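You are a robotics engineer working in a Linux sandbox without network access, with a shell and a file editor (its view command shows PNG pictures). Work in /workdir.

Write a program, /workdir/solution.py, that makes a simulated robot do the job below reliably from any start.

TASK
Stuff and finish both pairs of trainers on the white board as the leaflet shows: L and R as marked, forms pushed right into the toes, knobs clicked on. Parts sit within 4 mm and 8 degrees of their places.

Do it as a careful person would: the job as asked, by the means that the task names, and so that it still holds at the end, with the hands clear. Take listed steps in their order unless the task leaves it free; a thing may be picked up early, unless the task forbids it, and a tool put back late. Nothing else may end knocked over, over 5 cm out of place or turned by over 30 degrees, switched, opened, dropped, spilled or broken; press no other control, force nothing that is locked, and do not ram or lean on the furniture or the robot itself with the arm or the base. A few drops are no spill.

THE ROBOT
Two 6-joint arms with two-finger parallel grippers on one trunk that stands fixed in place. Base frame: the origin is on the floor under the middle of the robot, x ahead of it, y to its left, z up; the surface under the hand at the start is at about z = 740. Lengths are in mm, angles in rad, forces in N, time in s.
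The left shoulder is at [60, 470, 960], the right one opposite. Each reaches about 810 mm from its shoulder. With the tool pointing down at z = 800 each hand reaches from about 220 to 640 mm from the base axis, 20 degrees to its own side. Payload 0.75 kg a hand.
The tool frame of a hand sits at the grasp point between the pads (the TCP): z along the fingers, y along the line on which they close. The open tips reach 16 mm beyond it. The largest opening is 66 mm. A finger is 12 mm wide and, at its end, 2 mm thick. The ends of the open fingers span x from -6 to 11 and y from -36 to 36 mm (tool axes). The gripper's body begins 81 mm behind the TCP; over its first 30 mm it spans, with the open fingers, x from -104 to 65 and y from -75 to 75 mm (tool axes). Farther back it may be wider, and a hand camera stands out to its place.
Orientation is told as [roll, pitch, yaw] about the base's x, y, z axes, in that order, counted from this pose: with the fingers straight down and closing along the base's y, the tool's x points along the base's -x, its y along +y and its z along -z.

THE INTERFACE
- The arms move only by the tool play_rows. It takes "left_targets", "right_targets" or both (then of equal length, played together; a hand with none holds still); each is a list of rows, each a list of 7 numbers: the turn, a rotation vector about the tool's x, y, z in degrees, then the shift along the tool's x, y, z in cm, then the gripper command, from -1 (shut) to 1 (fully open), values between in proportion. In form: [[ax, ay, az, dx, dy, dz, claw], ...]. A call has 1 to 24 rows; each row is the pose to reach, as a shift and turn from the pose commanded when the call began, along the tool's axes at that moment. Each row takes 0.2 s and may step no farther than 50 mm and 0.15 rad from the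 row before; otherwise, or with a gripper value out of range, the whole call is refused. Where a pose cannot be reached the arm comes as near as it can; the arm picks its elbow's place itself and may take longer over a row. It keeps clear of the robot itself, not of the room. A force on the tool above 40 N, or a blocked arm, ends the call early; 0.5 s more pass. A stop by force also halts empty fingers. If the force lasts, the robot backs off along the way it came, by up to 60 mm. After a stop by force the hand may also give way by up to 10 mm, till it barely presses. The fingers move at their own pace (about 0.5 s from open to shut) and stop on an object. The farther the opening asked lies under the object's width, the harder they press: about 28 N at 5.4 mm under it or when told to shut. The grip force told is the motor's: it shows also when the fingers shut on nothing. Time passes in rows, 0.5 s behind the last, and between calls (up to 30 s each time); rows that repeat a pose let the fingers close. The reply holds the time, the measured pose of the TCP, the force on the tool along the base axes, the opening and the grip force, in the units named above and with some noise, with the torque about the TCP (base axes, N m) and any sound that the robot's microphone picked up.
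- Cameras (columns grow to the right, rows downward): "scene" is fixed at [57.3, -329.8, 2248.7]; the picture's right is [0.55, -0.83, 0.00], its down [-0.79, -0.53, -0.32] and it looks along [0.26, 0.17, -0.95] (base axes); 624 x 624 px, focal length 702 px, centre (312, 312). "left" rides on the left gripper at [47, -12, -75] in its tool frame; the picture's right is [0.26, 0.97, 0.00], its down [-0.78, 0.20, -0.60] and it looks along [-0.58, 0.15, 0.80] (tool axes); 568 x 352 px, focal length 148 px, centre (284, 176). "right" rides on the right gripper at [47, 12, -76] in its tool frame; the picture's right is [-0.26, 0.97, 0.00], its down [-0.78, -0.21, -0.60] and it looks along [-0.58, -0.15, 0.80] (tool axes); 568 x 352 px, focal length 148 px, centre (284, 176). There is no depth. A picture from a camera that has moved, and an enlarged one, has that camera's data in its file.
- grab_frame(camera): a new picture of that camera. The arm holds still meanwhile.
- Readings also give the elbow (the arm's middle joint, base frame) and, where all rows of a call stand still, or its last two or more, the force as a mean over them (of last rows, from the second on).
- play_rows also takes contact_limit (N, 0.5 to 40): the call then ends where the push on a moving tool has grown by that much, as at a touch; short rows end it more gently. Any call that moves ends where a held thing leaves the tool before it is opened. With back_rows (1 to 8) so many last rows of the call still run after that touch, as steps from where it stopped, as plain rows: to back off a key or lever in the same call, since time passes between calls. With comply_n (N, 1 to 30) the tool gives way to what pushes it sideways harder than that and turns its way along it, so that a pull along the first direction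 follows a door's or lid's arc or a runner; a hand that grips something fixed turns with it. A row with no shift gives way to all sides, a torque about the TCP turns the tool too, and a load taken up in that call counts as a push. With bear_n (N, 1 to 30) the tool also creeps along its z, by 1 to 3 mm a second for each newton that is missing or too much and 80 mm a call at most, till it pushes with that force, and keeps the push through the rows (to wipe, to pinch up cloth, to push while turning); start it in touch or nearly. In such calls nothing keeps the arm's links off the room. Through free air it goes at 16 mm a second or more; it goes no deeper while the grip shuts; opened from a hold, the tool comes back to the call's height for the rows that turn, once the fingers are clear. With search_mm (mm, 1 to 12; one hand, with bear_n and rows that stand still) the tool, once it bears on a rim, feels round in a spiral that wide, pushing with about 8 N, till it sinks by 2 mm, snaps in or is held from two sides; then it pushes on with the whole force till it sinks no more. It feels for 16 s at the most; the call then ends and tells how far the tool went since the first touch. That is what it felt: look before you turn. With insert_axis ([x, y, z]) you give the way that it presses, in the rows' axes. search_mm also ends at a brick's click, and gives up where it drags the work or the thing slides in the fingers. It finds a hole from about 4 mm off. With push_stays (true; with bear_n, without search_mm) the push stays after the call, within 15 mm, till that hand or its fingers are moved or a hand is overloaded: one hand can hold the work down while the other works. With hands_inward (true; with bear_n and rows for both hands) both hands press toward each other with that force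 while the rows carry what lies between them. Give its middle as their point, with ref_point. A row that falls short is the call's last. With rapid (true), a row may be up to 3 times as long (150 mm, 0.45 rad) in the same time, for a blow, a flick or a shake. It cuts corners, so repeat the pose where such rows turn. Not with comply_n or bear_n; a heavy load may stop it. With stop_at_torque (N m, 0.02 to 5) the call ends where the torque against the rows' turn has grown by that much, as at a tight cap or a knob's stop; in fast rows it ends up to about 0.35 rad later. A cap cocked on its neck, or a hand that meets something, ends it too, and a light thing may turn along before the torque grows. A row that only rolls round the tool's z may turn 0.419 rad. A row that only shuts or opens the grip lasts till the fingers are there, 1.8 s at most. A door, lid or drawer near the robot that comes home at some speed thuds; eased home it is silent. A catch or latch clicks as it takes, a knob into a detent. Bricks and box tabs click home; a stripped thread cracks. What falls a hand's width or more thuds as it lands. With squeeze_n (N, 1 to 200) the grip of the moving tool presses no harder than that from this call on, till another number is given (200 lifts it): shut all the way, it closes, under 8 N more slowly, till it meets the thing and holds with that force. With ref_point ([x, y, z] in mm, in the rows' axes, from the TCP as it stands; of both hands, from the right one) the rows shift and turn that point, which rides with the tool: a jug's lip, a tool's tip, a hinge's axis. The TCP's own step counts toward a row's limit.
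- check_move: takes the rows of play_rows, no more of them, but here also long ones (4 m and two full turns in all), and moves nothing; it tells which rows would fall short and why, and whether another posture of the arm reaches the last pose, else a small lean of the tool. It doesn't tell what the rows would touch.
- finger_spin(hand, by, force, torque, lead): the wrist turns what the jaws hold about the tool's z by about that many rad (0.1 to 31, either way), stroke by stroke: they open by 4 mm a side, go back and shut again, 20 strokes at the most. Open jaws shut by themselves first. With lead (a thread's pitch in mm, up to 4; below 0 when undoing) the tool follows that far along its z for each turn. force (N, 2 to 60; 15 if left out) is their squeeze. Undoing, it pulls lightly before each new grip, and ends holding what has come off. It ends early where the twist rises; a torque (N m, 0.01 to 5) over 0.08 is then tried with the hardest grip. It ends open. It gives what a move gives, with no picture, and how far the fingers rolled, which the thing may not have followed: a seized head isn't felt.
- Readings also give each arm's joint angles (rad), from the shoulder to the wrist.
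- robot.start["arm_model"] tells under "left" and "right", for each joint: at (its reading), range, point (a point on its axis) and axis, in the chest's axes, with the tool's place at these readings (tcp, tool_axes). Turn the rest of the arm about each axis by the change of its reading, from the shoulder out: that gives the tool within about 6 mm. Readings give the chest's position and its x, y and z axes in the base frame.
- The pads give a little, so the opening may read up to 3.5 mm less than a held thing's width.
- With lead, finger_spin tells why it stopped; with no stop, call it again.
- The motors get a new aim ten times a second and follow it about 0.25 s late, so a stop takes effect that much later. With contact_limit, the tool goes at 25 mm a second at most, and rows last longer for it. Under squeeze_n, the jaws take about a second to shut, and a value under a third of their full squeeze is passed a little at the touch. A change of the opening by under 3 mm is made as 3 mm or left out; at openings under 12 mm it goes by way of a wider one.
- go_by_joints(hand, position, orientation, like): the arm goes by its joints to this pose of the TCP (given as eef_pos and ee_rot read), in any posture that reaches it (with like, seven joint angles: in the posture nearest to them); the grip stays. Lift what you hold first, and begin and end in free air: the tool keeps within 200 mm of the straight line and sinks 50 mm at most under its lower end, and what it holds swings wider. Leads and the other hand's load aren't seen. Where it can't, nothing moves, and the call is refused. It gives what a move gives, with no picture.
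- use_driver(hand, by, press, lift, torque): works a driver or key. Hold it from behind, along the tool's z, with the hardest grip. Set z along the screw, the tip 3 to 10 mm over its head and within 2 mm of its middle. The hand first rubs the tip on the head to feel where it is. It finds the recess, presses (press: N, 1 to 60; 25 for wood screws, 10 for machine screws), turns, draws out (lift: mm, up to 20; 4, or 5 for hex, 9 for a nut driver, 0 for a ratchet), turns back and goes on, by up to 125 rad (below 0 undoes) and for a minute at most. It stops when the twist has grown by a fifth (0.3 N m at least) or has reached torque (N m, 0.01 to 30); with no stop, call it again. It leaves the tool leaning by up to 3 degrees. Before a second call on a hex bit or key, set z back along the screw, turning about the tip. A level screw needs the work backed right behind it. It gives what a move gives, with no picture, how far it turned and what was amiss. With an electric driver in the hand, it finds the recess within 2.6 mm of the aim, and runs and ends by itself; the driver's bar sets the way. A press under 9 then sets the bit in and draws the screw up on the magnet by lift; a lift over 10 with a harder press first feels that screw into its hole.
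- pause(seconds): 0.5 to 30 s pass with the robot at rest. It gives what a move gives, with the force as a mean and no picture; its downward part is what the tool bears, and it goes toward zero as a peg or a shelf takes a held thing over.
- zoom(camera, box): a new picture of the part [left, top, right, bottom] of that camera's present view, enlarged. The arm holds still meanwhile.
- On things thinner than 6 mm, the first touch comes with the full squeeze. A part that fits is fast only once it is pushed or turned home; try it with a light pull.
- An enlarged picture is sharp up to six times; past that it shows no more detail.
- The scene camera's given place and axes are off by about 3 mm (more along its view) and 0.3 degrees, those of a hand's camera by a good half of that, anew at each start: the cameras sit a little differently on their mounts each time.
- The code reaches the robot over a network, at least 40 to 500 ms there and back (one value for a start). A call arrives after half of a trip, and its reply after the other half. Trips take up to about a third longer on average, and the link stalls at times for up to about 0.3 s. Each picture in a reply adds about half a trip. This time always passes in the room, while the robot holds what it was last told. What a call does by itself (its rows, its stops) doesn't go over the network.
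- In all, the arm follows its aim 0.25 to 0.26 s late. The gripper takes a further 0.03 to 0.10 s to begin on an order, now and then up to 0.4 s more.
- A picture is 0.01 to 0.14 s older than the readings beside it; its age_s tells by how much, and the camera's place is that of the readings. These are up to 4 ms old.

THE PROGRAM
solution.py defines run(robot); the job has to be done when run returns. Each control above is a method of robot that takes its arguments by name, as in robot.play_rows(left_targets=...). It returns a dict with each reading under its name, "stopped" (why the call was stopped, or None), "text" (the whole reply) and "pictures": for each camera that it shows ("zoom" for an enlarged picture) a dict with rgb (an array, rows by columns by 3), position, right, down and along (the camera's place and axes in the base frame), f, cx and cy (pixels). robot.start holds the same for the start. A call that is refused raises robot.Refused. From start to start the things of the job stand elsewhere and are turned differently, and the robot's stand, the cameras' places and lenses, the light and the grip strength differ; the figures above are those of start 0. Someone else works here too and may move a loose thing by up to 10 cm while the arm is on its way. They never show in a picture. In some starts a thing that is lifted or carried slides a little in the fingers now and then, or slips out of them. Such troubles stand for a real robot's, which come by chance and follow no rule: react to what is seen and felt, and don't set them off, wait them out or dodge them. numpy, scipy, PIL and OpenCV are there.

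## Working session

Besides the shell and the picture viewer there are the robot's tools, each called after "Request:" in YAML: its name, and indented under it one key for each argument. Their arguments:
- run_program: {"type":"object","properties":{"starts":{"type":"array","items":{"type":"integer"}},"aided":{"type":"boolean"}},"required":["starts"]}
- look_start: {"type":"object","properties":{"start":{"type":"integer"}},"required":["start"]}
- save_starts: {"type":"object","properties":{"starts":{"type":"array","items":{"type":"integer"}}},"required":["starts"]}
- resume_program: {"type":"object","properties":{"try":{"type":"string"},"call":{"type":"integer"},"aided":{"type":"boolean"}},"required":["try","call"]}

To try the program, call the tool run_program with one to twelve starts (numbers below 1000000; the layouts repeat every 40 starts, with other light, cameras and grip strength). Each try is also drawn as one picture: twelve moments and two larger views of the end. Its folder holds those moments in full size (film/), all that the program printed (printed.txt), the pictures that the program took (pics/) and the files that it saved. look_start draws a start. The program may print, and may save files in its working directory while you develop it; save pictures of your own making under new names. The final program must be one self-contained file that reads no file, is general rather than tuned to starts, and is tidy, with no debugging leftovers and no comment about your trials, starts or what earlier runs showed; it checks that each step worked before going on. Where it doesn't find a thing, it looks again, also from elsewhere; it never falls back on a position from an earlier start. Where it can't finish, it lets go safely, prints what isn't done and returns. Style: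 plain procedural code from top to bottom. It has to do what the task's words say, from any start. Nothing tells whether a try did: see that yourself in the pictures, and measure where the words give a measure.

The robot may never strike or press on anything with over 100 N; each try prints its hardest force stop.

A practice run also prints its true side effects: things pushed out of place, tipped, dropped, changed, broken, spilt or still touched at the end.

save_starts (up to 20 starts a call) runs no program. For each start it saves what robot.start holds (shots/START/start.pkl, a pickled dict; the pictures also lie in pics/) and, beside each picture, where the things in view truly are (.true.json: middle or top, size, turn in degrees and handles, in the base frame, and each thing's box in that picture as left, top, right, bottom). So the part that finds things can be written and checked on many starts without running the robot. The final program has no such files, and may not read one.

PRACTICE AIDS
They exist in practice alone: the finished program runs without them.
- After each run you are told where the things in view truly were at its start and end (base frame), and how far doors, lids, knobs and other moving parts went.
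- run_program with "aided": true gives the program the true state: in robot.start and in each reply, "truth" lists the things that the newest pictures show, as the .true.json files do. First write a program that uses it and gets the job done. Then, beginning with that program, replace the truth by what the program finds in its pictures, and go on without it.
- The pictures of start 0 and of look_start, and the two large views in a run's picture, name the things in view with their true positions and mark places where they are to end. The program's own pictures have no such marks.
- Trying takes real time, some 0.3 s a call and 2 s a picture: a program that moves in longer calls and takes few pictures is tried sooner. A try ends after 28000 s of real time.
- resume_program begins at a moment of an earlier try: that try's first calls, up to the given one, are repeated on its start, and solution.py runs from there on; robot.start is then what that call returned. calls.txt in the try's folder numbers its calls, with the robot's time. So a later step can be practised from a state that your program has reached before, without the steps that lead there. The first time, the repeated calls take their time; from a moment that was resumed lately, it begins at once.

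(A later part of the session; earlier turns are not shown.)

View /workdir/w/a.png

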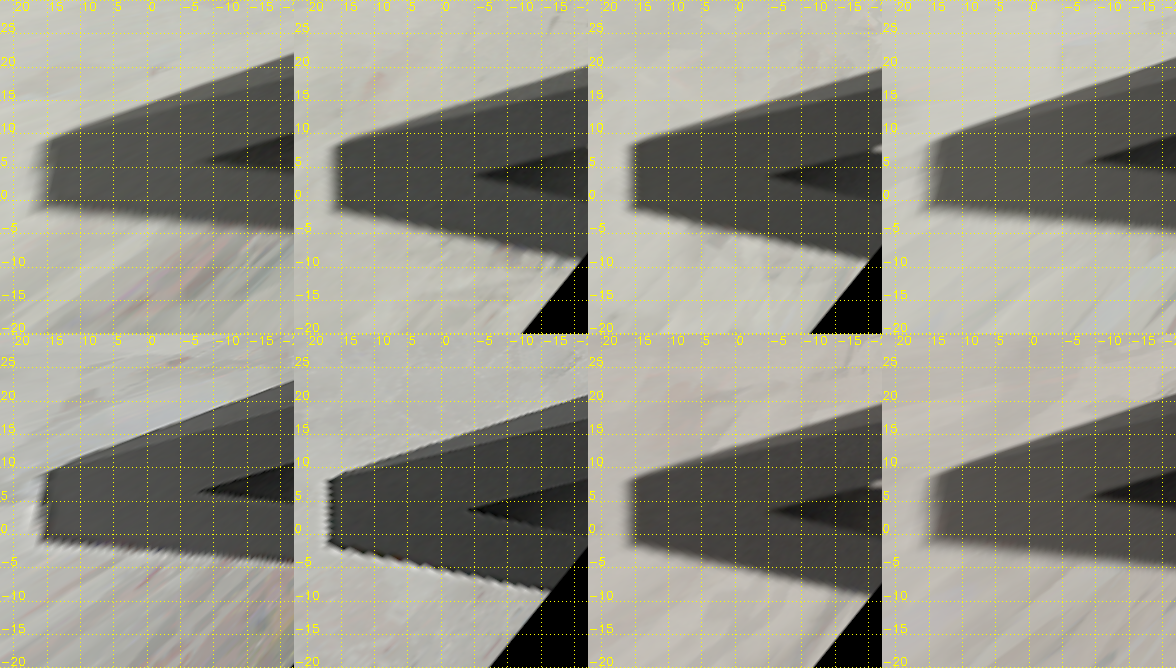

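```bash
cd /workdir && ls && wc -l src/* && cat src/1_math.py
```

```text
dev.py
exp.py
kin.py
lib0.py
models.py
pics
runs
shots
solution.py
src
start0
t1.py
t2.py
t3.py
t4.py
t5.py
t6.py
t7.py
t8.py
t9.py
util.py
vis.py
w
  129 src/1_math.py
  183 src/2_arm.py
  263 src/3_vision.py
  575 total
"""Stuff and finish two pairs of trainers on the white board, in the leaflet's order.

Lengths are in mm and angles in rad. Poses are 4x4 matrices in the base frame.
The frame of a thing has its origin on its underside, x toward its toe and z up.
"""
from types import SimpleNamespace

import cv2
import numpy as np
from scipy.optimize import least_squares
from scipy.spatial.transform import Rotation

TABLE = 740.0
SIDE = {"left": -1, "right": 1}
DOWN = np.diag([-1.0, 1.0, -1.0])
DEG = np.pi / 180
S = SimpleNamespace()


class Trouble(Exception):
    """A step did not work out."""


# ---------------------------------------------------------------- poses

def rx(a):
    c, s = np.cos(a), np.sin(a)
    return np.array([[1, 0, 0], [0, c, -s], [0, s, c]])


def ry(a):
    c, s = np.cos(a), np.sin(a)
    return np.array([[c, 0, s], [0, 1, 0], [-s, 0, c]])


def rz(a):
    c, s = np.cos(a), np.sin(a)
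    return np.array([[c, -s, 0], [s, c, 0], [0, 0, 1]])


def pose(R=np.eye(3), p=(0, 0, 0)):
    T = np.eye(4)
    T[:3, :3], T[:3, 3] = R, p
    return T


def shift(x=0.0, y=0.0, z=0.0):
    return pose(p=(x, y, z))


def flat(x, y, yaw=0.0, z=TABLE):
    return pose(rz(yaw), (x, y, z))


def inv(T):
    return pose(T[:3, :3].T, -T[:3, :3].T @ T[:3, 3])


def apply(T, points):
    return np.asarray(points, float) @ T[:3, :3].T + T[:3, 3]


def rotvec(T):
    return Rotation.from_matrix(T[:3, :3]).as_rotvec()


def nudge(d, centre=np.zeros(3)):
    """The motion that turns by d[:3] about centre and then shifts by d[3:]."""
    R = Rotation.from_rotvec(d[:3]).as_matrix()
    return pose(R, centre + d[3:] - R @ centre)


def between(A, B, t):
    R = A[:3, :3] @ Rotation.from_rotvec(t * rotvec(inv(A) @ B)).as_matrix()
    return pose(R, A[:3, 3] + t * (B[:3, 3] - A[:3, 3]))


def norm(v):
    return np.linalg.norm(v, axis=-1)


def wrap(a):
    return (a + np.pi) % (2 * np.pi) - np.pi


def heading(T):
    return np.arctan2(T[1, 0], T[0, 0])


def tilt_of(T):
    return np.arccos(np.clip(T[2, 2], -1, 1))


def tool(p, toward=0.0, lean=0.0, roll=0.0):
    """The hand at p, its fingers leaning from straight down toward an azimuth."""
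    return pose(rz(toward) @ ry(-lean) @ rz(roll) @ DOWN, p)


# ---------------------------------------------------------------- arm model

UPPER, FOREARM, HAND = np.array([60.0, 0, 300]), 300.0, 199.8
LOW = np.array([-3.0, -1.75, 0.1, -2.9, 0.12, -2.97])
HIGH = np.array([3.0, 1.19, 3.0, 2.9, 2.12, 2.97])


def shoulder(hand):
    return np.array([60.0, -470.0 * SIDE[hand], 960.0])


def forward(hand, q):
    s = SIDE[hand]
    A = rz(s * q[0]) @ ry(q[1])
    B = A @ ry(q[2])
    R = B @ rz(s * q[3]) @ ry(q[4]) @ rz(s * q[5])
    return pose(R, shoulder(hand) + A @ UPPER + FOREARM * B[:, 2] + HAND * R[:, 2])


def inverse(hand, T):
    """The elbow-up joint angles for a tool pose, or None if it is too far."""
    s, upper, crook = SIDE[hand], norm(UPPER), np.arctan2(UPPER[0], UPPER[2])
    w = T[:3, 3] - HAND * T[:3, 2] - shoulder(hand)
    c = (w @ w - upper ** 2 - FOREARM ** 2) / (2 * upper * FOREARM)
    if abs(c) >= 1:
        return None
    azimuth, bend = np.arctan2(w[1], w[0]), np.arccos(c)
    rise = np.arctan2(np.hypot(w[0], w[1]), w[2]) - np.arctan2(FOREARM * np.sin(bend), upper + FOREARM * c)
    M = (rz(azimuth) @ ry(rise + bend)).T @ T[:3, :3]
    return np.array([s * azimuth, rise - crook, bend + crook, s * np.arctan2(M[1, 2], M[0, 2]),
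                     np.arccos(np.clip(M[2, 2], -1, 1)), s * np.arctan2(M[2, 1], -M[2, 0])])
```

```bash
cd /workdir && cat src/2_arm.py && cat src/3_vision.py
```

```text
# ---------------------------------------------------------------- true hand poses
# Each arm's errors are 18 numbers: joint offsets, the base's pose and the camera's seat.

ERROR_SIZE = np.r_[np.array([1.0, 0.6, 0.6, 2.5, 2.5, 2.5]) * DEG,
                   np.full(3, 0.25 * DEG), np.full(3, 6.0), np.full(3, 0.15 * DEG), np.full(3, 2.0)]


def true_tool(hand, q, errors=None):
    e = S.arm[hand].errors if errors is None else errors
    return nudge(e[6:12], shoulder(hand)) @ forward(hand, q + e[:6])


def true_seat(hand, errors=None):
    e = S.arm[hand].errors if errors is None else errors
    return nudge(e[12:], S.arm[hand].seat[:3, 3]) @ S.arm[hand].seat


def joints_for(hand, T, bend=0.45):
    """The joint readings at which the hand truly has pose T, or None if it cannot."""
    e = S.arm[hand].errors
    q = inverse(hand, inv(nudge(e[6:12], shoulder(hand))) @ T)
    if q is None:
        return None
    q = q - e[:6]
    return q if q[2] > bend and (q > LOW).all() and (q < HIGH).all() else None


def joints_read(hand, T, rough):
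    """Joint angles that give the read pose T, near the coarsely rounded readings."""
    q = inverse(hand, T)
    return q if q is not None and abs(q - rough).max() < 0.01 else rough


def take_readings(reply):
    for hand, arm in S.arm.items():
        R = Rotation.from_euler("xyz", reply[hand + "_ee_rot"]).as_matrix() @ DOWN
        arm.read = pose(R, reply[hand + "_eef_pos"])
        arm.q = joints_read(hand, arm.read, np.delete(reply[hand + "_joint angles"], 2))
        arm.width = reply[hand + "_gripper_width"]
        arm.force = np.array(reply[hand + "_ft_force"])
    S.heard += reply["text"]


def where(hand):
    return true_tool(hand, S.arm[hand].q)


def fit_errors(hand):
    """Fit the arm's errors to every sighting of the board and of its own fingers."""
    arm = S.arm[hand]

    def misfit(x):
        e = x * ERROR_SIZE
        seat = true_seat(hand, e)
        out = [x, (seat[:3, 3] - arm.seat_seen) / arm.seat_doubt]
        for q, seen, weight in arm.sightings:
            C = true_tool(hand, q, e) @ seat
            out.append(weight @ np.r_[rotvec(C @ inv(seen)), C[:3, 3] - seen[:3, 3]])
        return np.concatenate(out)

    arm.errors = least_squares(misfit, arm.errors / ERROR_SIZE, loss="soft_l1", f_scale=2, max_nfev=12).x * ERROR_SIZE


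# ---------------------------------------------------------------- moving
# A joint stops short of its command by its friction and the arm's weight. That lead,
# for falling and rising angles, is added to every row and corrected from the readings.

LEAD = np.array([[-2.5, -41, -12, -4, -6, -4], [2.5, -6.5, 5, 4, 2, 6]]) / 1000
LEVER = np.array([650, 650, 450, 150, 200, 20])
SIX = np.arange(6)


def play(hand, commands, **options):
    """Play commanded joint angles as rows. Returns why it was stopped, or None."""
    arm = S.arm[hand]
    poses, last = [], arm.command
    for q in commands:
        T = forward(hand, q)
        n = int(max(norm(T[:3, 3] - last[:3, 3]) / 49, norm(rotvec(inv(last) @ T)) / 0.147)) + 1
        poses += [between(last, T, (i + 1) / n) for i in range(n)]
        last = T
    for i in range(0, len(poses), 24):
        steps = [inv(arm.command) @ T for T in poses[i:i + 24]]
        rows = [np.r_[rotvec(D) / DEG, D[:3, 3] / 10, arm.claw].tolist() for D in steps]
        reply = S.robot.play_rows(**{hand + "_targets": rows}, **options)
        take_readings(reply)
        if reply["stopped"]:
            arm.aim, arm.lost = arm.q + arm.lead.mean(0), True
            arm.command = forward(hand, arm.aim)
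            return reply["stopped"]
        arm.command = poses[i:i + 24][-1]
    arm.aim = commands[-1]
    return None


def follow(hand, path, learn=True, **options):
    """Move through joint angles, leading each joint by its friction."""
    arm = S.arm[hand]
    lead, turned, commands = arm.aim - arm.q, arm.q.copy(), []
    way = np.full(6, -1)
    for q in path:
        going = abs(q - turned) * LEVER > 0.35
        way = np.where(going, q > turned, way)
        lead = np.where(going, arm.lead[way, SIX], lead)
        turned = np.where(going, q, turned)
        commands.append(turned + lead)
    stopped = play(hand, commands + commands[-1:], **options)
    if learn and not stopped:
        change = np.clip(arm.aim - arm.q - arm.lead[way, SIX], -0.012, 0.012)
        arm.lead[way, SIX] += 0.8 * change * (way >= 0)
    return stopped


def straight(hand, poses, step=12.0):
    """Joint angles along straight lines through the poses, or None if it leaves the arm's reach."""
    path = []
    for A, B in zip(poses, poses[1:]):
        n = int(max(norm(B[:3, 3] - A[:3, 3]) / step, norm(rotvec(inv(A) @ B)) / min(0.11, step / 150))) + 1
        for i in range(n):
            q = joints_for(hand, between(A, B, (i + 1) / n), 0.33)
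            if q is None or path and abs(q - path[-1]).max() > 0.6:
                return None
            path.append(q)
    return path


def glide(hand, *poses, step=12.0, **options):
    path = straight(hand, [where(hand), *poses], step)
    if path is None:
        raise Trouble("a pose is out of the %s arm's reach" % hand)
    return follow(hand, path, **options)


def settle(hand, T, within=0.9, tries=5):
    """Work off what is left between the hand and pose T, in free air."""
    for _ in range(tries):
        now = where(hand)
        if norm(now[:3, 3] - T[:3, 3]) < within and norm(rotvec(inv(now) @ T)) < 0.012 * within:
            break
        glide(hand, T)


def set_claw(hand, width, **options):
    """Open or shut the fingers to a width, the arm keeping still."""
    arm = S.arm[hand]
    arm.claw = float(np.clip(width / 33 - 1, -1, 1))
    return play(hand, [arm.aim] * 3, **options)


def jump(hand, q):
    """Go by the joints in free air, which also makes the commanded pose known again."""
    arm = S.arm[hand]
    aim = q + arm.lead[(q > arm.q).astype(int), SIX]
    T = forward(hand, aim)
    reply = S.robot.go_by_joints(hand=hand, position=T[:3, 3].tolist(), like=np.insert(aim, 2, 0).tolist(),
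                                 orientation=Rotation.from_matrix(T[:3, :3] @ DOWN).as_euler("xyz").tolist())
    take_readings(reply)
    arm.aim, arm.command, arm.lost = aim, T, bool(reply["stopped"])


def swing(hand, q):
    """Turn all joints evenly to the angles q."""
    now = S.arm[hand].q
    fine = [now + (q - now) * t for t in np.linspace(0, 1, 121)]
    path, last = [], forward(hand, now)
    for a, b in zip(fine, fine[1:]):
        T = forward(hand, b)
        if norm(T[:3, 3] - last[:3, 3]) > 44 or norm(rotvec(inv(last) @ T)) > 0.135:
            path.append(a)
            last = forward(hand, a)
    return follow(hand, path + [q], learn=False)


def start_arms(robot):
    S.robot, S.heard = robot, ""
    S.arm = {hand: SimpleNamespace(errors=np.zeros(18), lead=LEAD.copy(), claw=1.0, lost=True, sightings=[],
                                   seat_seen=np.zeros(3), seat_doubt=1e6) for hand in SIDE}
    take_readings(robot.start)
    for hand, arm in S.arm.items():
        arm.seat = inv(arm.read) @ camera_pose(robot.start["pictures"][hand])
        arm.aim, arm.command = arm.q, arm.read


# ---------------------------------------------------------------- pictures

LIGHT, RED, WARM, GREEN = range(4)


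def camera_pose(picture):
    R = np.array([picture["right"], picture["down"], picture["along"]], float).T
    return pose(Rotation.from_matrix(R).as_matrix(), picture["position"])


def make_view(picture, place):
    """A picture with its camera's true pose and the colour channels in which edges are sought."""
    rgb = np.asarray(picture["rgb"]).astype(np.float32)
    r, g, b = np.moveaxis(cv2.GaussianBlur(rgb, (0, 0), 0.8), 2, 0)
    return SimpleNamespace(rgb=rgb, place=place, f=picture["f"], centre=np.array([picture["cx"], picture["cy"]]) - 0.5,
                           size=np.array(rgb.shape[1::-1]), channels=np.stack([b, r - g, r - b, g]),
                           free=np.ones(rgb.shape[:2], bool))


def pixels(view, points):
    """Where points of the base frame show in a view, and how far ahead of it they are."""
    P = apply(inv(view.place), points)
    return view.f * P[..., :2] / np.maximum(P[..., 2:], 1e-3) + view.centre, P[..., 2]


def in_view(view, uv, depth):
    u, v = np.moveaxis(np.clip(uv, 0, view.size - 1).astype(int), -1, 0)
    return (depth > 15) & (uv > 2).all(-1) & (uv < view.size - 3).all(-1) & view.free[v, u]


def sample(channels, which, uv):
    height, width = channels.shape[1:]
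    u, v = np.clip(uv[..., 0], 0, width - 1), np.clip(uv[..., 1], 0, height - 1) + height * which
    return cv2.remap(channels.reshape(-1, width), u.astype(np.float32), v.astype(np.float32), cv2.INTER_LINEAR)


def from_above(view, frame, half, grain):
    """The view laid flat on the plane of a frame: colours, where they are valid, and each cell's place."""
    x, y = np.meshgrid(np.arange(half[0], -half[0] - 1e-6, -grain), np.arange(half[1], -half[1] - 1e-6, -grain),
                       indexing="ij")
    points = apply(frame, np.stack([x, y, 0 * x], -1))
    uv, depth = pixels(view, points)
    valid = in_view(view, uv, depth)
    uv = np.clip(uv, -1, view.size).astype(np.float32)
    return cv2.remap(view.rgb, uv[..., 0], uv[..., 1], cv2.INTER_LINEAR), valid, points


def zoom_box(whole, points):
    """The box of a camera's view that holds the points, or None if they are not in it."""
    uv, depth = pixels(whole, points)
    if (depth < 15).all():
        return None
    uv = np.clip(uv[depth >= 15], 0, whole.size)
    half = np.clip(np.max(np.ptp(uv, axis=0) / whole.size), 1 / 6, 1) * whole.size / 2
    middle = np.clip((uv.min(0) + uv.max(0)) / 2, half, whole.size - half)
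    return [int(round(v)) for v in np.r_[middle - half, middle + half]]


def look(camera, points=None):
    """A new view from a camera, enlarged on the given points."""
    whole = S.whole[camera]
    whole.place = S.scene_place if camera == "scene" else where(camera) @ true_seat(camera)
    box = None if points is None else zoom_box(whole, points)
    if box is None or box[2] - box[0] > 0.95 * whole.size[0]:
        picture = S.robot.grab_frame(camera=camera)["pictures"][camera]
    else:
        picture = S.robot.zoom(camera=camera, box=box)["pictures"]["zoom"]
    view = make_view(picture, whole.place)
    if camera != "scene":
        view.q, view.hand = S.arm[camera].q, where(camera)
        mask_fingers(view, S.arm[camera].width)
    return view


# ---------------------------------------------------------------- edge models
# An edge is a row: point, tangent, channel. The channel grows toward the tangent's right.

def chain(points, step=4.0, channel=LIGHT):
    rows = []
    points = np.asarray(points, float)
        length = norm(b - a)
        n = max(1, round(length / step))
        rows += [np.r_[a + (b - a) * (i + 0.5) / n, (b - a) / length, channel] for i in range(n)]
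    return np.array(rows)


def polygon(xy, z, step=4.0, sign=1, channel=LIGHT):
    """A level polygon whose channel is lower inside (sign 1) or higher inside (sign -1)."""
    P = np.c_[xy, np.full(len(xy), z)]
    if sign * np.cross(P, np.roll(P, -1, 0))[:, 2].sum() < 0:
        P = P[::-1]
    return chain(np.vstack([P, P[:1]]), step, channel)


def circle(centre, radius, n=24, sign=1, channel=LIGHT):
    a = sign * np.arange(n) * 2 * np.pi / n
    c, s, zero = np.cos(a), np.sin(a), np.zeros(n)
    return np.c_[centre + radius * np.c_[c, s, zero], -sign * s, sign * c, zero, zero + channel]


def rectangle(x, y, half_x, half_y):
    return np.array([[-1, -1], [1, -1], [1, 1], [-1, 1]]) * [half_x, half_y] + [x, y]


def moved(T, edges):
    return np.c_[apply(T, edges[:, :3]), edges[:, 3:6] @ T[:3, :3].T, edges[:, 6]]


def project_edges(view, edges):
    uv, depth = pixels(view, edges[:, :3])
    t = pixels(view, edges[:, :3] + 0.2 * edges[:, 3:6])[0] - uv
    t /= norm(t)[:, None] + 1e-9
    return uv, np.c_[t[:, 1], -t[:, 0]] * -1, in_view(view, uv, depth)


def find_edges(view, edges, reach):
    """For each model edge, the nearest strong step in the picture along its normal."""
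    uv, n, visible = project_edges(view, edges)
    s = np.arange(-reach - 1, reach + 1.01, 0.5)
    profile = sample(view.channels, edges[:, 6:], uv[:, None] + s[:, None] * n[:, None])
    g, s = profile[:, 2:] - profile[:, :-2], s[1:-1]
    i, j = np.clip(np.argmax(g * np.exp(-0.5 * (s / reach) ** 2), 1), 1, len(s) - 2), np.arange(len(edges))
    a, b, c = g[j, i - 1], g[j, i], g[j, i + 1]
    offset = s[i] + 0.5 * np.clip(0.5 * (a - c) / np.minimum(a - 2 * b + c, -1e-6), -1, 1)
    weight = np.clip(b / 10, 0, 1) * (b > 1.8) * (b >= a) * (b >= c) * visible
    return uv + offset[:, None] * n, n, weight, visible


def align(views, model, start, doubt, reaches=(10, 6, 4, 3, 2, 2), centre=None):
    """Refine the pose of a model on the edges in the views.

    model(view, pose) gives edges in the thing's frame; doubt is how far the start may be off
    (three turns about centre, three shifts). Gives the pose, the number of edges that were met,
    their share of those in view, and the information matrix.
    """
    centre = start[:3, 3] if centre is None else centre
    d, prior = np.zeros(6), np.diag(np.asarray(doubt, float) ** -2)
    for reach in reaches:
        T = nudge(d, centre) @ start
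        shapes = [model(view, T) for view in views]
        hits = [find_edges(view, moved(T, edges), reach) for view, edges in zip(views, shapes)]
        scale = 0.25 * reach
        for _ in range(3):
            T = nudge(d, centre) @ start
            info, pull, met, shown = np.zeros((6, 6)), np.zeros(6), 0, 0
            for view, edges, (uv, n, weight, visible) in zip(views, shapes, hits):
                P = apply(T, edges[:, :3])
                now, depth = pixels(view, P)
                miss = np.sum((uv - now) * n, 1) * visible
                G = np.c_[view.f * n, -np.sum(n * (now - view.centre), 1)] / np.maximum(depth, 15)[:, None]
                G = G @ view.place[:3, :3].T * visible[:, None]
                J = np.c_[np.cross(P - centre - d[3:], G), G]
                k = weight / (1 + (miss / scale) ** 2) / max(1, scale) ** 2
                info, pull = info + J.T @ (J * k[:, None]), pull + J.T @ (k * miss)
                met, shown = met + np.sum((weight > 0) & (abs(miss) < 0.6 * reach)), shown + visible.sum()
            d = d + np.linalg.solve(info + prior, pull - prior @ d)
    return SimpleNamespace(pose=nudge(d, centre) @ start, met=met, share=met / max(shown, 1), info=info)


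def best_of(view, edges, poses, blur=2.0):
    """The poses ranked by how well the edges lie on steps in the picture."""
    poses = np.asarray(poses)
    channels = np.stack([cv2.GaussianBlur(c, (0, 0), blur) for c in view.channels])
    points = edges[:, :3] @ poses[:, :3, :3].transpose(0, 2, 1) + poses[:, None, :3, 3]
    uv, depth = pixels(view, points)
    t = pixels(view, points + 0.2 * edges[:, 3:6] @ poses[:, :3, :3].transpose(0, 2, 1))[0] - uv
    n = np.stack([-t[..., 1], t[..., 0]], -1) * blur / (norm(t)[..., None] + 1e-9)
    step = sample(channels, edges[:, 6], uv + n) - sample(channels, edges[:, 6], uv - n)
    return poses[np.argsort(-(np.clip(step, -10, 25) * in_view(view, uv, depth)).sum(1))]


def grid(*axes):
    return np.stack(np.meshgrid(*axes, indexing="ij"), -1).reshape(-1, len(axes))


# ---------------------------------------------------------------- the board

FLOOR, TOP = 9.0, 17.0
BAY_Y = (150.0, 50.0, -50.0, -150.0)
GLYPH = {"L": [np.array([[17.3, 12], [-17.3, 12], [-17.3, -13.7], [-11.9, -13.7], [-11.9, 5], [17.3, 5]])],
         "R": [np.array([[16.6, 14.2], [-16.7, 14.2], [-16.7, 7.4], [-3.9, 7.4], [-3.9, -1], [-16.7, -8.9],
                         [-16.7, -16.3], [-3, -7.5], [-0.7, -11.5], [3.8, -14.5], [8.9, -14.7], [13.3, -12.5],
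                         [15.6, -9], [16.6, -4.6]]),
               np.array([[11.3, 7.5], [11.3, -2.8], [10.9, -5.4], [8.7, -7.7], [4.2, -7.7], [2.4, -6.3],
                         [1.3, -4.3], [1.3, 7.5]])]}


def letter(name, x, y, z, scale, step=4.0):
    return np.vstack([polygon(xy * scale + [x, y], z, step, 1 - 2 * i) for i, xy in enumerate(GLYPH[name])])


def board_edges():
    parts = []
    for name, y in zip("LRLR", BAY_Y):
        parts += [polygon(rectangle(-34, y, 25, 15), FLOOR, 5), letter(name, 41, y, FLOOR + 0.2, 1),
                  letter(name, -116.1, y, TOP + 0.1, 0.5, 3)]
    for s in (1, -1):
        parts += [chain([[128.1 * s, 190 * s, TOP], [128.1 * s, -190 * s, TOP]], 8),
                  chain([[-116 * s, 202.1 * s, TOP], [116 * s, 202.1 * s, TOP]], 8)]
    return np.vstack(parts)


BOARD = board_edges()


def spot_board(view):
    """The board's rough pose, by matching a drawing of it to the view laid flat."""
    grain = 2.5
    drawing = np.ones((int(250 / grain), int(396 / grain), 3), np.float32)
    for i, (name, y) in enumerate(zip("LRLR", BAY_Y)):
        shapes = [(rectangle(-34, y, 25, 15), (0.85, 0.35, 0.15) if i > 1 else (0.2, 0.2, 0.2)),
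                  (GLYPH[name][0] + [41, y], (0.2, 0.2, 0.2))]
        for xy, colour in shapes:
            cells = (np.array(drawing.shape[1::-1]) - 1) / 2 - xy[:, ::-1] / grain
            cv2.fillPoly(drawing, [np.round(cells).astype(np.int32)], colour)
    found = []
    for yaw in np.arange(-12, 13, 3) * DEG:
        rgb, _, points = from_above(view, flat(520, 0, yaw, TABLE + FLOOR), (350, 500), grain)
        score = cv2.matchTemplate(rgb, drawing, cv2.TM_CCOEFF_NORMED)
        i, j = np.unravel_index(score.argmax(), score.shape)
        found.append((score.max(), *points[i + len(drawing) // 2, j + drawing.shape[1] // 2, :2], yaw))
    return flat(*max(found)[1:])


def box_corners(T, low, high):
    return apply(T, grid(*zip(low, high)))


def find_board():
    """Fix the board's pose and correct the scene camera's place on it."""
    rough = spot_board(look("scene"))
    view = look("scene", box_corners(rough, (-150, -220, 0), (150, 220, 20)))
    fit = align([view], lambda *_: BOARD, rough, [0.004, 0.004, 0.05, 8, 8, 4], (14, 10, 6, 4, 3, 2, 2))
    if fit.met < 250 or fit.share < 0.55:
        return False
    S.board = flat(*fit.pose[:2, 3], heading(fit.pose))
    S.scene_place = S.board @ inv(fit.pose) @ S.scene_place
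    return True


def sight_board(hand, view, span):
    """Locate the hand's camera on the board, seeking over span rad, and refit the arm's errors."""
    eye, start = view.place[:3, 3], S.board
    if span:
        steps = np.arange(-span, span + 1e-6, 0.014)
        turns = grid(steps, steps, steps[::2]) @ view.place[:3, :3].T
        start = best_of(view, BOARD[::3], [nudge(np.r_[w, 0, 0, 0], eye) @ start for w in turns], 3.0)[0]
    fit = align([view], lambda *_: BOARD, start, [0.05] * 3 + [15] * 3, (14, 10, 6, 4, 3, 2, 2), eye)
    if fit.met < 110 or fit.share < 0.6:
        return False
    spread = np.linalg.inv(fit.info) * 0.3 + np.diag([0.0012] * 3 + [0.3] * 3) ** 2
    S.arm[hand].sightings.append((view.q, S.board @ inv(fit.pose) @ view.place, np.linalg.inv(np.linalg.cholesky(spread))))
    fit_errors(hand)
    return True


def start_cameras():
    pictures = S.robot.start["pictures"]
    S.whole = {name: make_view(pictures[name], camera_pose(pictures[name])) for name in ("scene", *SIDE)}
    S.scene_place = S.whole["scene"].place
```

View /workdir/start0/pics/000_scene.png

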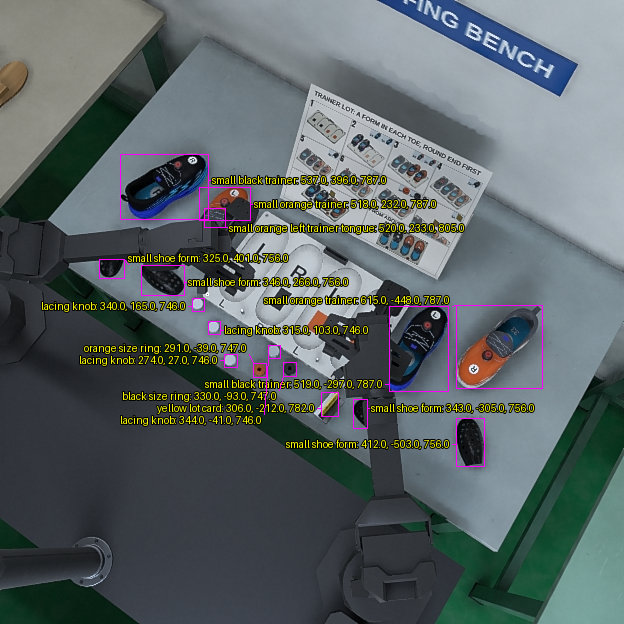

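```bash
cd /workdir && cat util.py && cat dev.py && cat exp.py && ls runs runs/004_start4/pics runs/006_start4 w && cat shots/0/pics/*scene*.true.json 2>/dev/null | head -c 3000; ls shots/0
```

```text
import json, numpy as np, cv2
from PIL import Image
def load(path):
    path=path[:-4] if path.endswith('.png') else path
    c=json.load(open(path+'.json'))
    c={k:(np.array(v,float) if isinstance(v,list) else v) for k,v in c.items()}
    c['rgb']=np.array(Image.open(path+'.png').convert('RGB'))
    return c
def proj(c,P):
    P=np.asarray(P,float); d=P-c['position']
    z=d@c['along']
    return np.stack([c['cx']+c['f']*(d@c['right'])/z, c['cy']+c['f']*(d@c['down'])/z],-1)
def ray(c,uv):
    uv=np.asarray(uv,float)
    return c['along']+((uv[...,0:1]-c['cx'])/c['f'])*c['right']+((uv[...,1:2]-c['cy'])/c['f'])*c['down']
def onz(c,uv,z):
    d=ray(c,uv); t=(z-c['position'][2])/d[...,2:3]
    return c['position']+t*d
def ortho(c,x0,x1,y0,y1,z,res=1.0):
    xs=np.arange(x1,x0,-res); ys=np.arange(y1,y0,-res)
    X,Y=np.meshgrid(xs,ys,indexing='ij')
    uv=proj(c,np.stack([X,Y,np.full_like(X,z)],-1)).astype(np.float32)-0.5
    return cv2.remap(c['rgb'],uv[...,0],uv[...,1],cv2.INTER_CUBIC)
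def save(im,p): Image.fromarray(np.ascontiguousarray(im)).save(p)
import glob
def sheet(paths,out,n=2,scale=1.0,gamma=1.0):
    ims=[np.array(Image.open(p).convert('RGB')) if isinstance(p,str) else p for p in paths]
    if scale!=1: ims=[cv2.resize(i,None,fx=scale,fy=scale,interpolation=cv2.INTER_AREA if scale<1 else cv2.INTER_CUBIC) for i in ims]
    H=max(i.shape[0] for i in ims);W=max(i.shape[1] for i in ims)
    m=(len(ims)+n-1)//n
    o=np.zeros((H*m,W*n,3),np.uint8)
    for k,i in enumerate(ims): o[k//n*H:k//n*H+i.shape[0],k%n*W:k%n*W+i.shape[1]]=i
    if gamma!=1: o=(255*(o/255.)**gamma).astype(np.uint8)
    save(o,out)
def mosaic(cs,x0,x1,y0,y1,z,res):
    xs=np.arange(x1,x0,-res); ys=np.arange(y1,y0,-res)
    X,Y=np.meshgrid(xs,ys,indexing='ij'); out=np.zeros(X.shape+(3,),np.uint8); best=np.zeros(X.shape)
    for c in cs:
        uv=proj(c,np.stack([X,Y,np.full_like(X,z)],-1)).astype(np.float32)-0.5
        H,W=c['rgb'].shape[:2]
        m=np.minimum(np.minimum(uv[...,0],W-uv[...,0]),np.minimum(uv[...,1],H-uv[...,1]))
        im=cv2.remap(c['rgb'],uv[...,0],uv[...,1],cv2.INTER_CUBIC); k=m>best; out[k]=im[k]; best[k]=m[k]
    return out
def grid(im,x1,y1,res,step=20,col=(255,255,0)):
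    im=im.copy();H,W=im.shape[:2]
    for x in np.arange(np.floor(x1/step)*step,x1-H*res,-step):
        r=int(round((x1-x)/res)); im[r,::4]=col; cv2.putText(im,'%g'%x,(0,r-2),0,0.38,col,1)
    for y in np.arange(np.floor(y1/step)*step,y1-W*res,-step):
        r=int(round((y1-y)/res)); im[::4,r]=col; cv2.putText(im,'%g'%y,(r+1,10),0,0.38,col,1)
    return im
from util import *
from models import *
import pickle
from scipy.optimize import least_squares
np.set_printoptions(precision=2,suppress=True,linewidth=200)
def mfit(views,fn,x0,sig,reaches=(5,3,2,2),free=None,quiet=False):
    "views: (pic, T shape->camera); fn(x,k)->edges"
    x=np.array(x0,float);sig=np.broadcast_to(np.array(sig,float),x.shape);chs=[channels(p) for p,T in views]
    for reach in reaches:
        obs=[find_edges(p,ch,moved(T,fn(x,k)),reach) for k,((p,T),ch) in enumerate(zip(views,chs))]
        def res(y):
            return np.concatenate([np.sqrt(w)*np.sum((hit-pixels(p,apply(T,fn(y,k)[:,:3])))*n,1) for k,((p,T),(hit,n,w,ok)) in enumerate(zip(views,obs))]+[(y-x0)/sig*0.3])
        s=least_squares(res,x,loss='cauchy',f_scale=0.25*reach,max_nfev=12);x=s.x
    r=s.fun[:-len(x)];r=r[r!=0]
    if not quiet: print('  n',len(r),'inl',np.mean(abs(r)<0.7).round(2),'x',x)
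    return x
def setcam(p,T):
    "give pic the camera pose T (camera->world)"
    q=dict(p);q['position']=T[:3,3];q['right'],q['down'],q['along']=T[:3,:3].T;return q
def run(robot):
    init(robot)
    jump('left',tool([120,750,1000]))
    jump('right',tool([120,-750,1000]))
    c=robot.start['pictures']['scene']
    T=robot.start['truth']
    r=robot.grab_frame(camera='scene'); T=r['truth']; D={'truth':T,'scene':[],'hand':[],'model':robot.start['arm_model']}
    def zoom(P,size):
        u,v=proj(c,P);h=max(52,int(c['f']*size/np.linalg.norm(c['position']-P)))
        u=np.clip(u,h,624-h);v=np.clip(v,h,624-h)
        D['scene'].append(robot.zoom(camera='scene',box=[int(u-h),int(v-h),int(u+h),int(v+h)])['pictures']['zoom'])
    k=np.mean([x['centre'] for x in T if 'knob' in x['name']],0)
    tr=[x for x in T if x['name'].endswith('trainer')]
    mid=np.array([k[0]+190,(tr[0]['centre'][1]+tr[2]['centre'][1])/2,755])
    zoom(mid-[20,0,0],280)
    for dx in(-80,80):
        for dy in(-110,110): zoom(mid+[dx,dy,0],125)
    for t in tr: zoom(np.array(t['centre']),125)
    rng=np.random.default_rng(1)
    for h in SIDE:
        s=SIDE[h];n=0
        while n<14:
            p=mid+[rng.uniform(-190,20),-s*rng.uniform(-30,200),rng.uniform(110,200)]
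            az=np.degrees(np.arctan2(*(p-shoulder(h))[[1,0]]))
            P=tool(p,az+rng.uniform(-100,100) if n%3 else rng.uniform(-180,180),rng.uniform(0,55),az+rng.uniform(-35,35))
            q=ik(h,P)
            if q is None or q[3]<0.6 or q[5]<0.3: continue
            cam=P[:3,3]+P[:3,:3]@[47,12*s,-75];al=P[:3,:3]@[-0.25,-0.1*s,0.96]
            d=mid-cam
            if d@al/np.linalg.norm(d)<0.9: continue
            n+=1
            try: r=jump(h,P)
            except robot.Refused as e: log(e);continue
            z=robot.zoom(camera=h,box=[114,0,454,211])['pictures']['zoom']
            D['hand'].append((h,P,{k:v for k,v in r.items() if k not in('text','truth')},z))
            log(h,q,err(h))
        jump(h,tool([120,-s*750,1000]))
    pickle.dump(D,open('data.pkl','wb'))
runs:
002_start0
003_start0
004_start16
004_start4
005_start6
006_start4
006_start9

runs/004_start4/pics:
000_left.json
000_left.png
000_right.json
000_right.png
000_scene.json
000_scene.png
004_scene.json
004_scene.png
005_zoom.json
005_zoom.png
006_zoom.json
006_zoom.png
007_zoom.json
007_zoom.png
008_zoom.json
008_zoom.png
009_zoom.json
009_zoom.png
010_zoom.json
010_zoom.png
011_zoom.json
011_zoom.png
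012_zoom.json
012_zoom.png
013_zoom.json
013_zoom.png
014_zoom.json
014_zoom.png

runs/006_start4:
calls.txt
data.pkl
film
film.png
log.txt
pics
printed.txt
solution.py

w:
a.png
all0.png
all1.png
b.png
boards.pkl
fingers.pkl
fit4.png
fit9.png
fits.pkl
leaf2.png
leaf3.png
leaf4.png
leaf5.png
sc.pkl
shoeviews.pkl
shoeviews2.pkl
views.pkl
{"time_s": 0.0, "things": [{"name": "small black trainer", "centre": [519.0, -297.0, 787.0], "size": [81.0, 222.0, 94.0], "yaw": -91.0, "tilt": 0, "foot_top_z": [740.0, 834.0], "box": [389, 306, 448, 391]}, {"name": "small shoe form", "centre": [325.0, 401.0, 756.0], "size": [57.0, 102.0, 32.0], "yaw": 115.0, "tilt": 0, "foot_top_z": [740.0, 772.0], "box": [99, 259, 124, 278]}, {"name": "small black trainer", "centre": [537.0, 396.0, 787.0], "size": [81.0, 222.0, 94.0], "yaw": -108.0, "tilt": 0, "foot_top_z": [740.0, 834.0], "box": [120, 154, 208, 219]}, {"name": "small shoe form", "centre": [346.0, 266.0, 756.0], "size": [57.0, 102.0, 32.0], "yaw": -178.0, "tilt": 0, "foot_top_z": [740.0, 772.0], "box": [141, 265, 184, 295]}, {"name": "small orange trainer", "centre": [518.0, 232.0, 787.0], "size": [81.0, 222.0, 94.0], "yaw": -83.0, "tilt": 0, "foot_top_z": [740.0, 834.0], "box": [199, 187, 250, 220]}, {"name": "small shoe form", "centre": [343.0, -305.0, 756.0], "size": [57.0, 102.0, 32.0], "yaw": -3.0, "tilt": 0, "foot_top_z": [740.0, 772.0], "box": [353, 399, 367, 428]}, {"name": "small orange trainer", "centre": [615.0, -448.0, 787.0], "size": [81.0, 222.0, 94.0], "yaw": 75.0, "tilt": 0, "foot_top_z": [740.0, 834.0], "box": [456, 305, 542, 388]}, {"name": "small shoe form", "centre": [412.0, -503.0, 756.0], "size": [57.0, 102.0, 32.0], "yaw": -51.0, "tilt": 0, "foot_top_z": [740.0, 772.0], "box": [456, 418, 484, 466]}, {"name": "black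 size ring", "centre": [330.0, -93.0, 747.0], "size": [27.0, 26.0, 14.0], "yaw": 17.0, "tilt": 0, "foot_top_z": [740.0, 754.0], "box": [283, 362, 296, 376]}, {"name": "orange size ring", "centre": [291.0, -39.0, 747.0], "size": [27.0, 26.0, 14.0], "yaw": -9.0, "tilt": 0, "foot_top_z": [740.0, 754.0], "box": [253, 363, 266, 377]}, {"name": "yellow lot card", "centre": [306.0, -212.0, 782.0], "size": [50.0, 3.0, 75.0], "yaw": -7.0, "tilt": 0, "foot_top_z": [745.0, 820.0], "box": [321, 392, 338, 416]}, {"name": "lacing knob", "centre": [340.0, 165.0, 746.0], "size": [27.0, 27.0, 12.0], "yaw": -17.0, "tilt": 0, "foot_top_z": [740.0, 751.0], "box": [192, 298, 204, 311]}, {"name": "lacing knob", "centre": [315.0, 103.0, 746.0], "size": [27.0, 27.0, 12.0], "yaw": -178.0, "tilt": 0, "foot_top_z": [740.0, 751.0], "box": [208, 321, 220, 334]}, {"name": "lacing knob", "centre": [274.0, 27.0, 746.0], "size": [27.0, 27.0, 12.0], "yaw": -160.0, "tilt": 0, "foot_top_z": [740.0, 751.0], "box": [224, 354, 237, 367]}, {"name": "lacing knob", "centre": [344.0, -41.0, 746.0], "size": [27.0, 27.0, 12.0], "yaw": 88.0, "tilt": 0, "foot_top_z": [740.0, 751.0], "box": [268, 345, 280, 358]}, {"name": "small orange left trainer tongue", "centre": [520.0, 233.0, 805.0], "moves": "turns", "axis": [-0.12, 0.99, 0.0], "pivot": [540.0, 235.0, 803.0], "now": 0.0, "shut_open": [-40.0, 75.0], "box": [204, 208, 225, 227]}]}pics
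start.pkl
```

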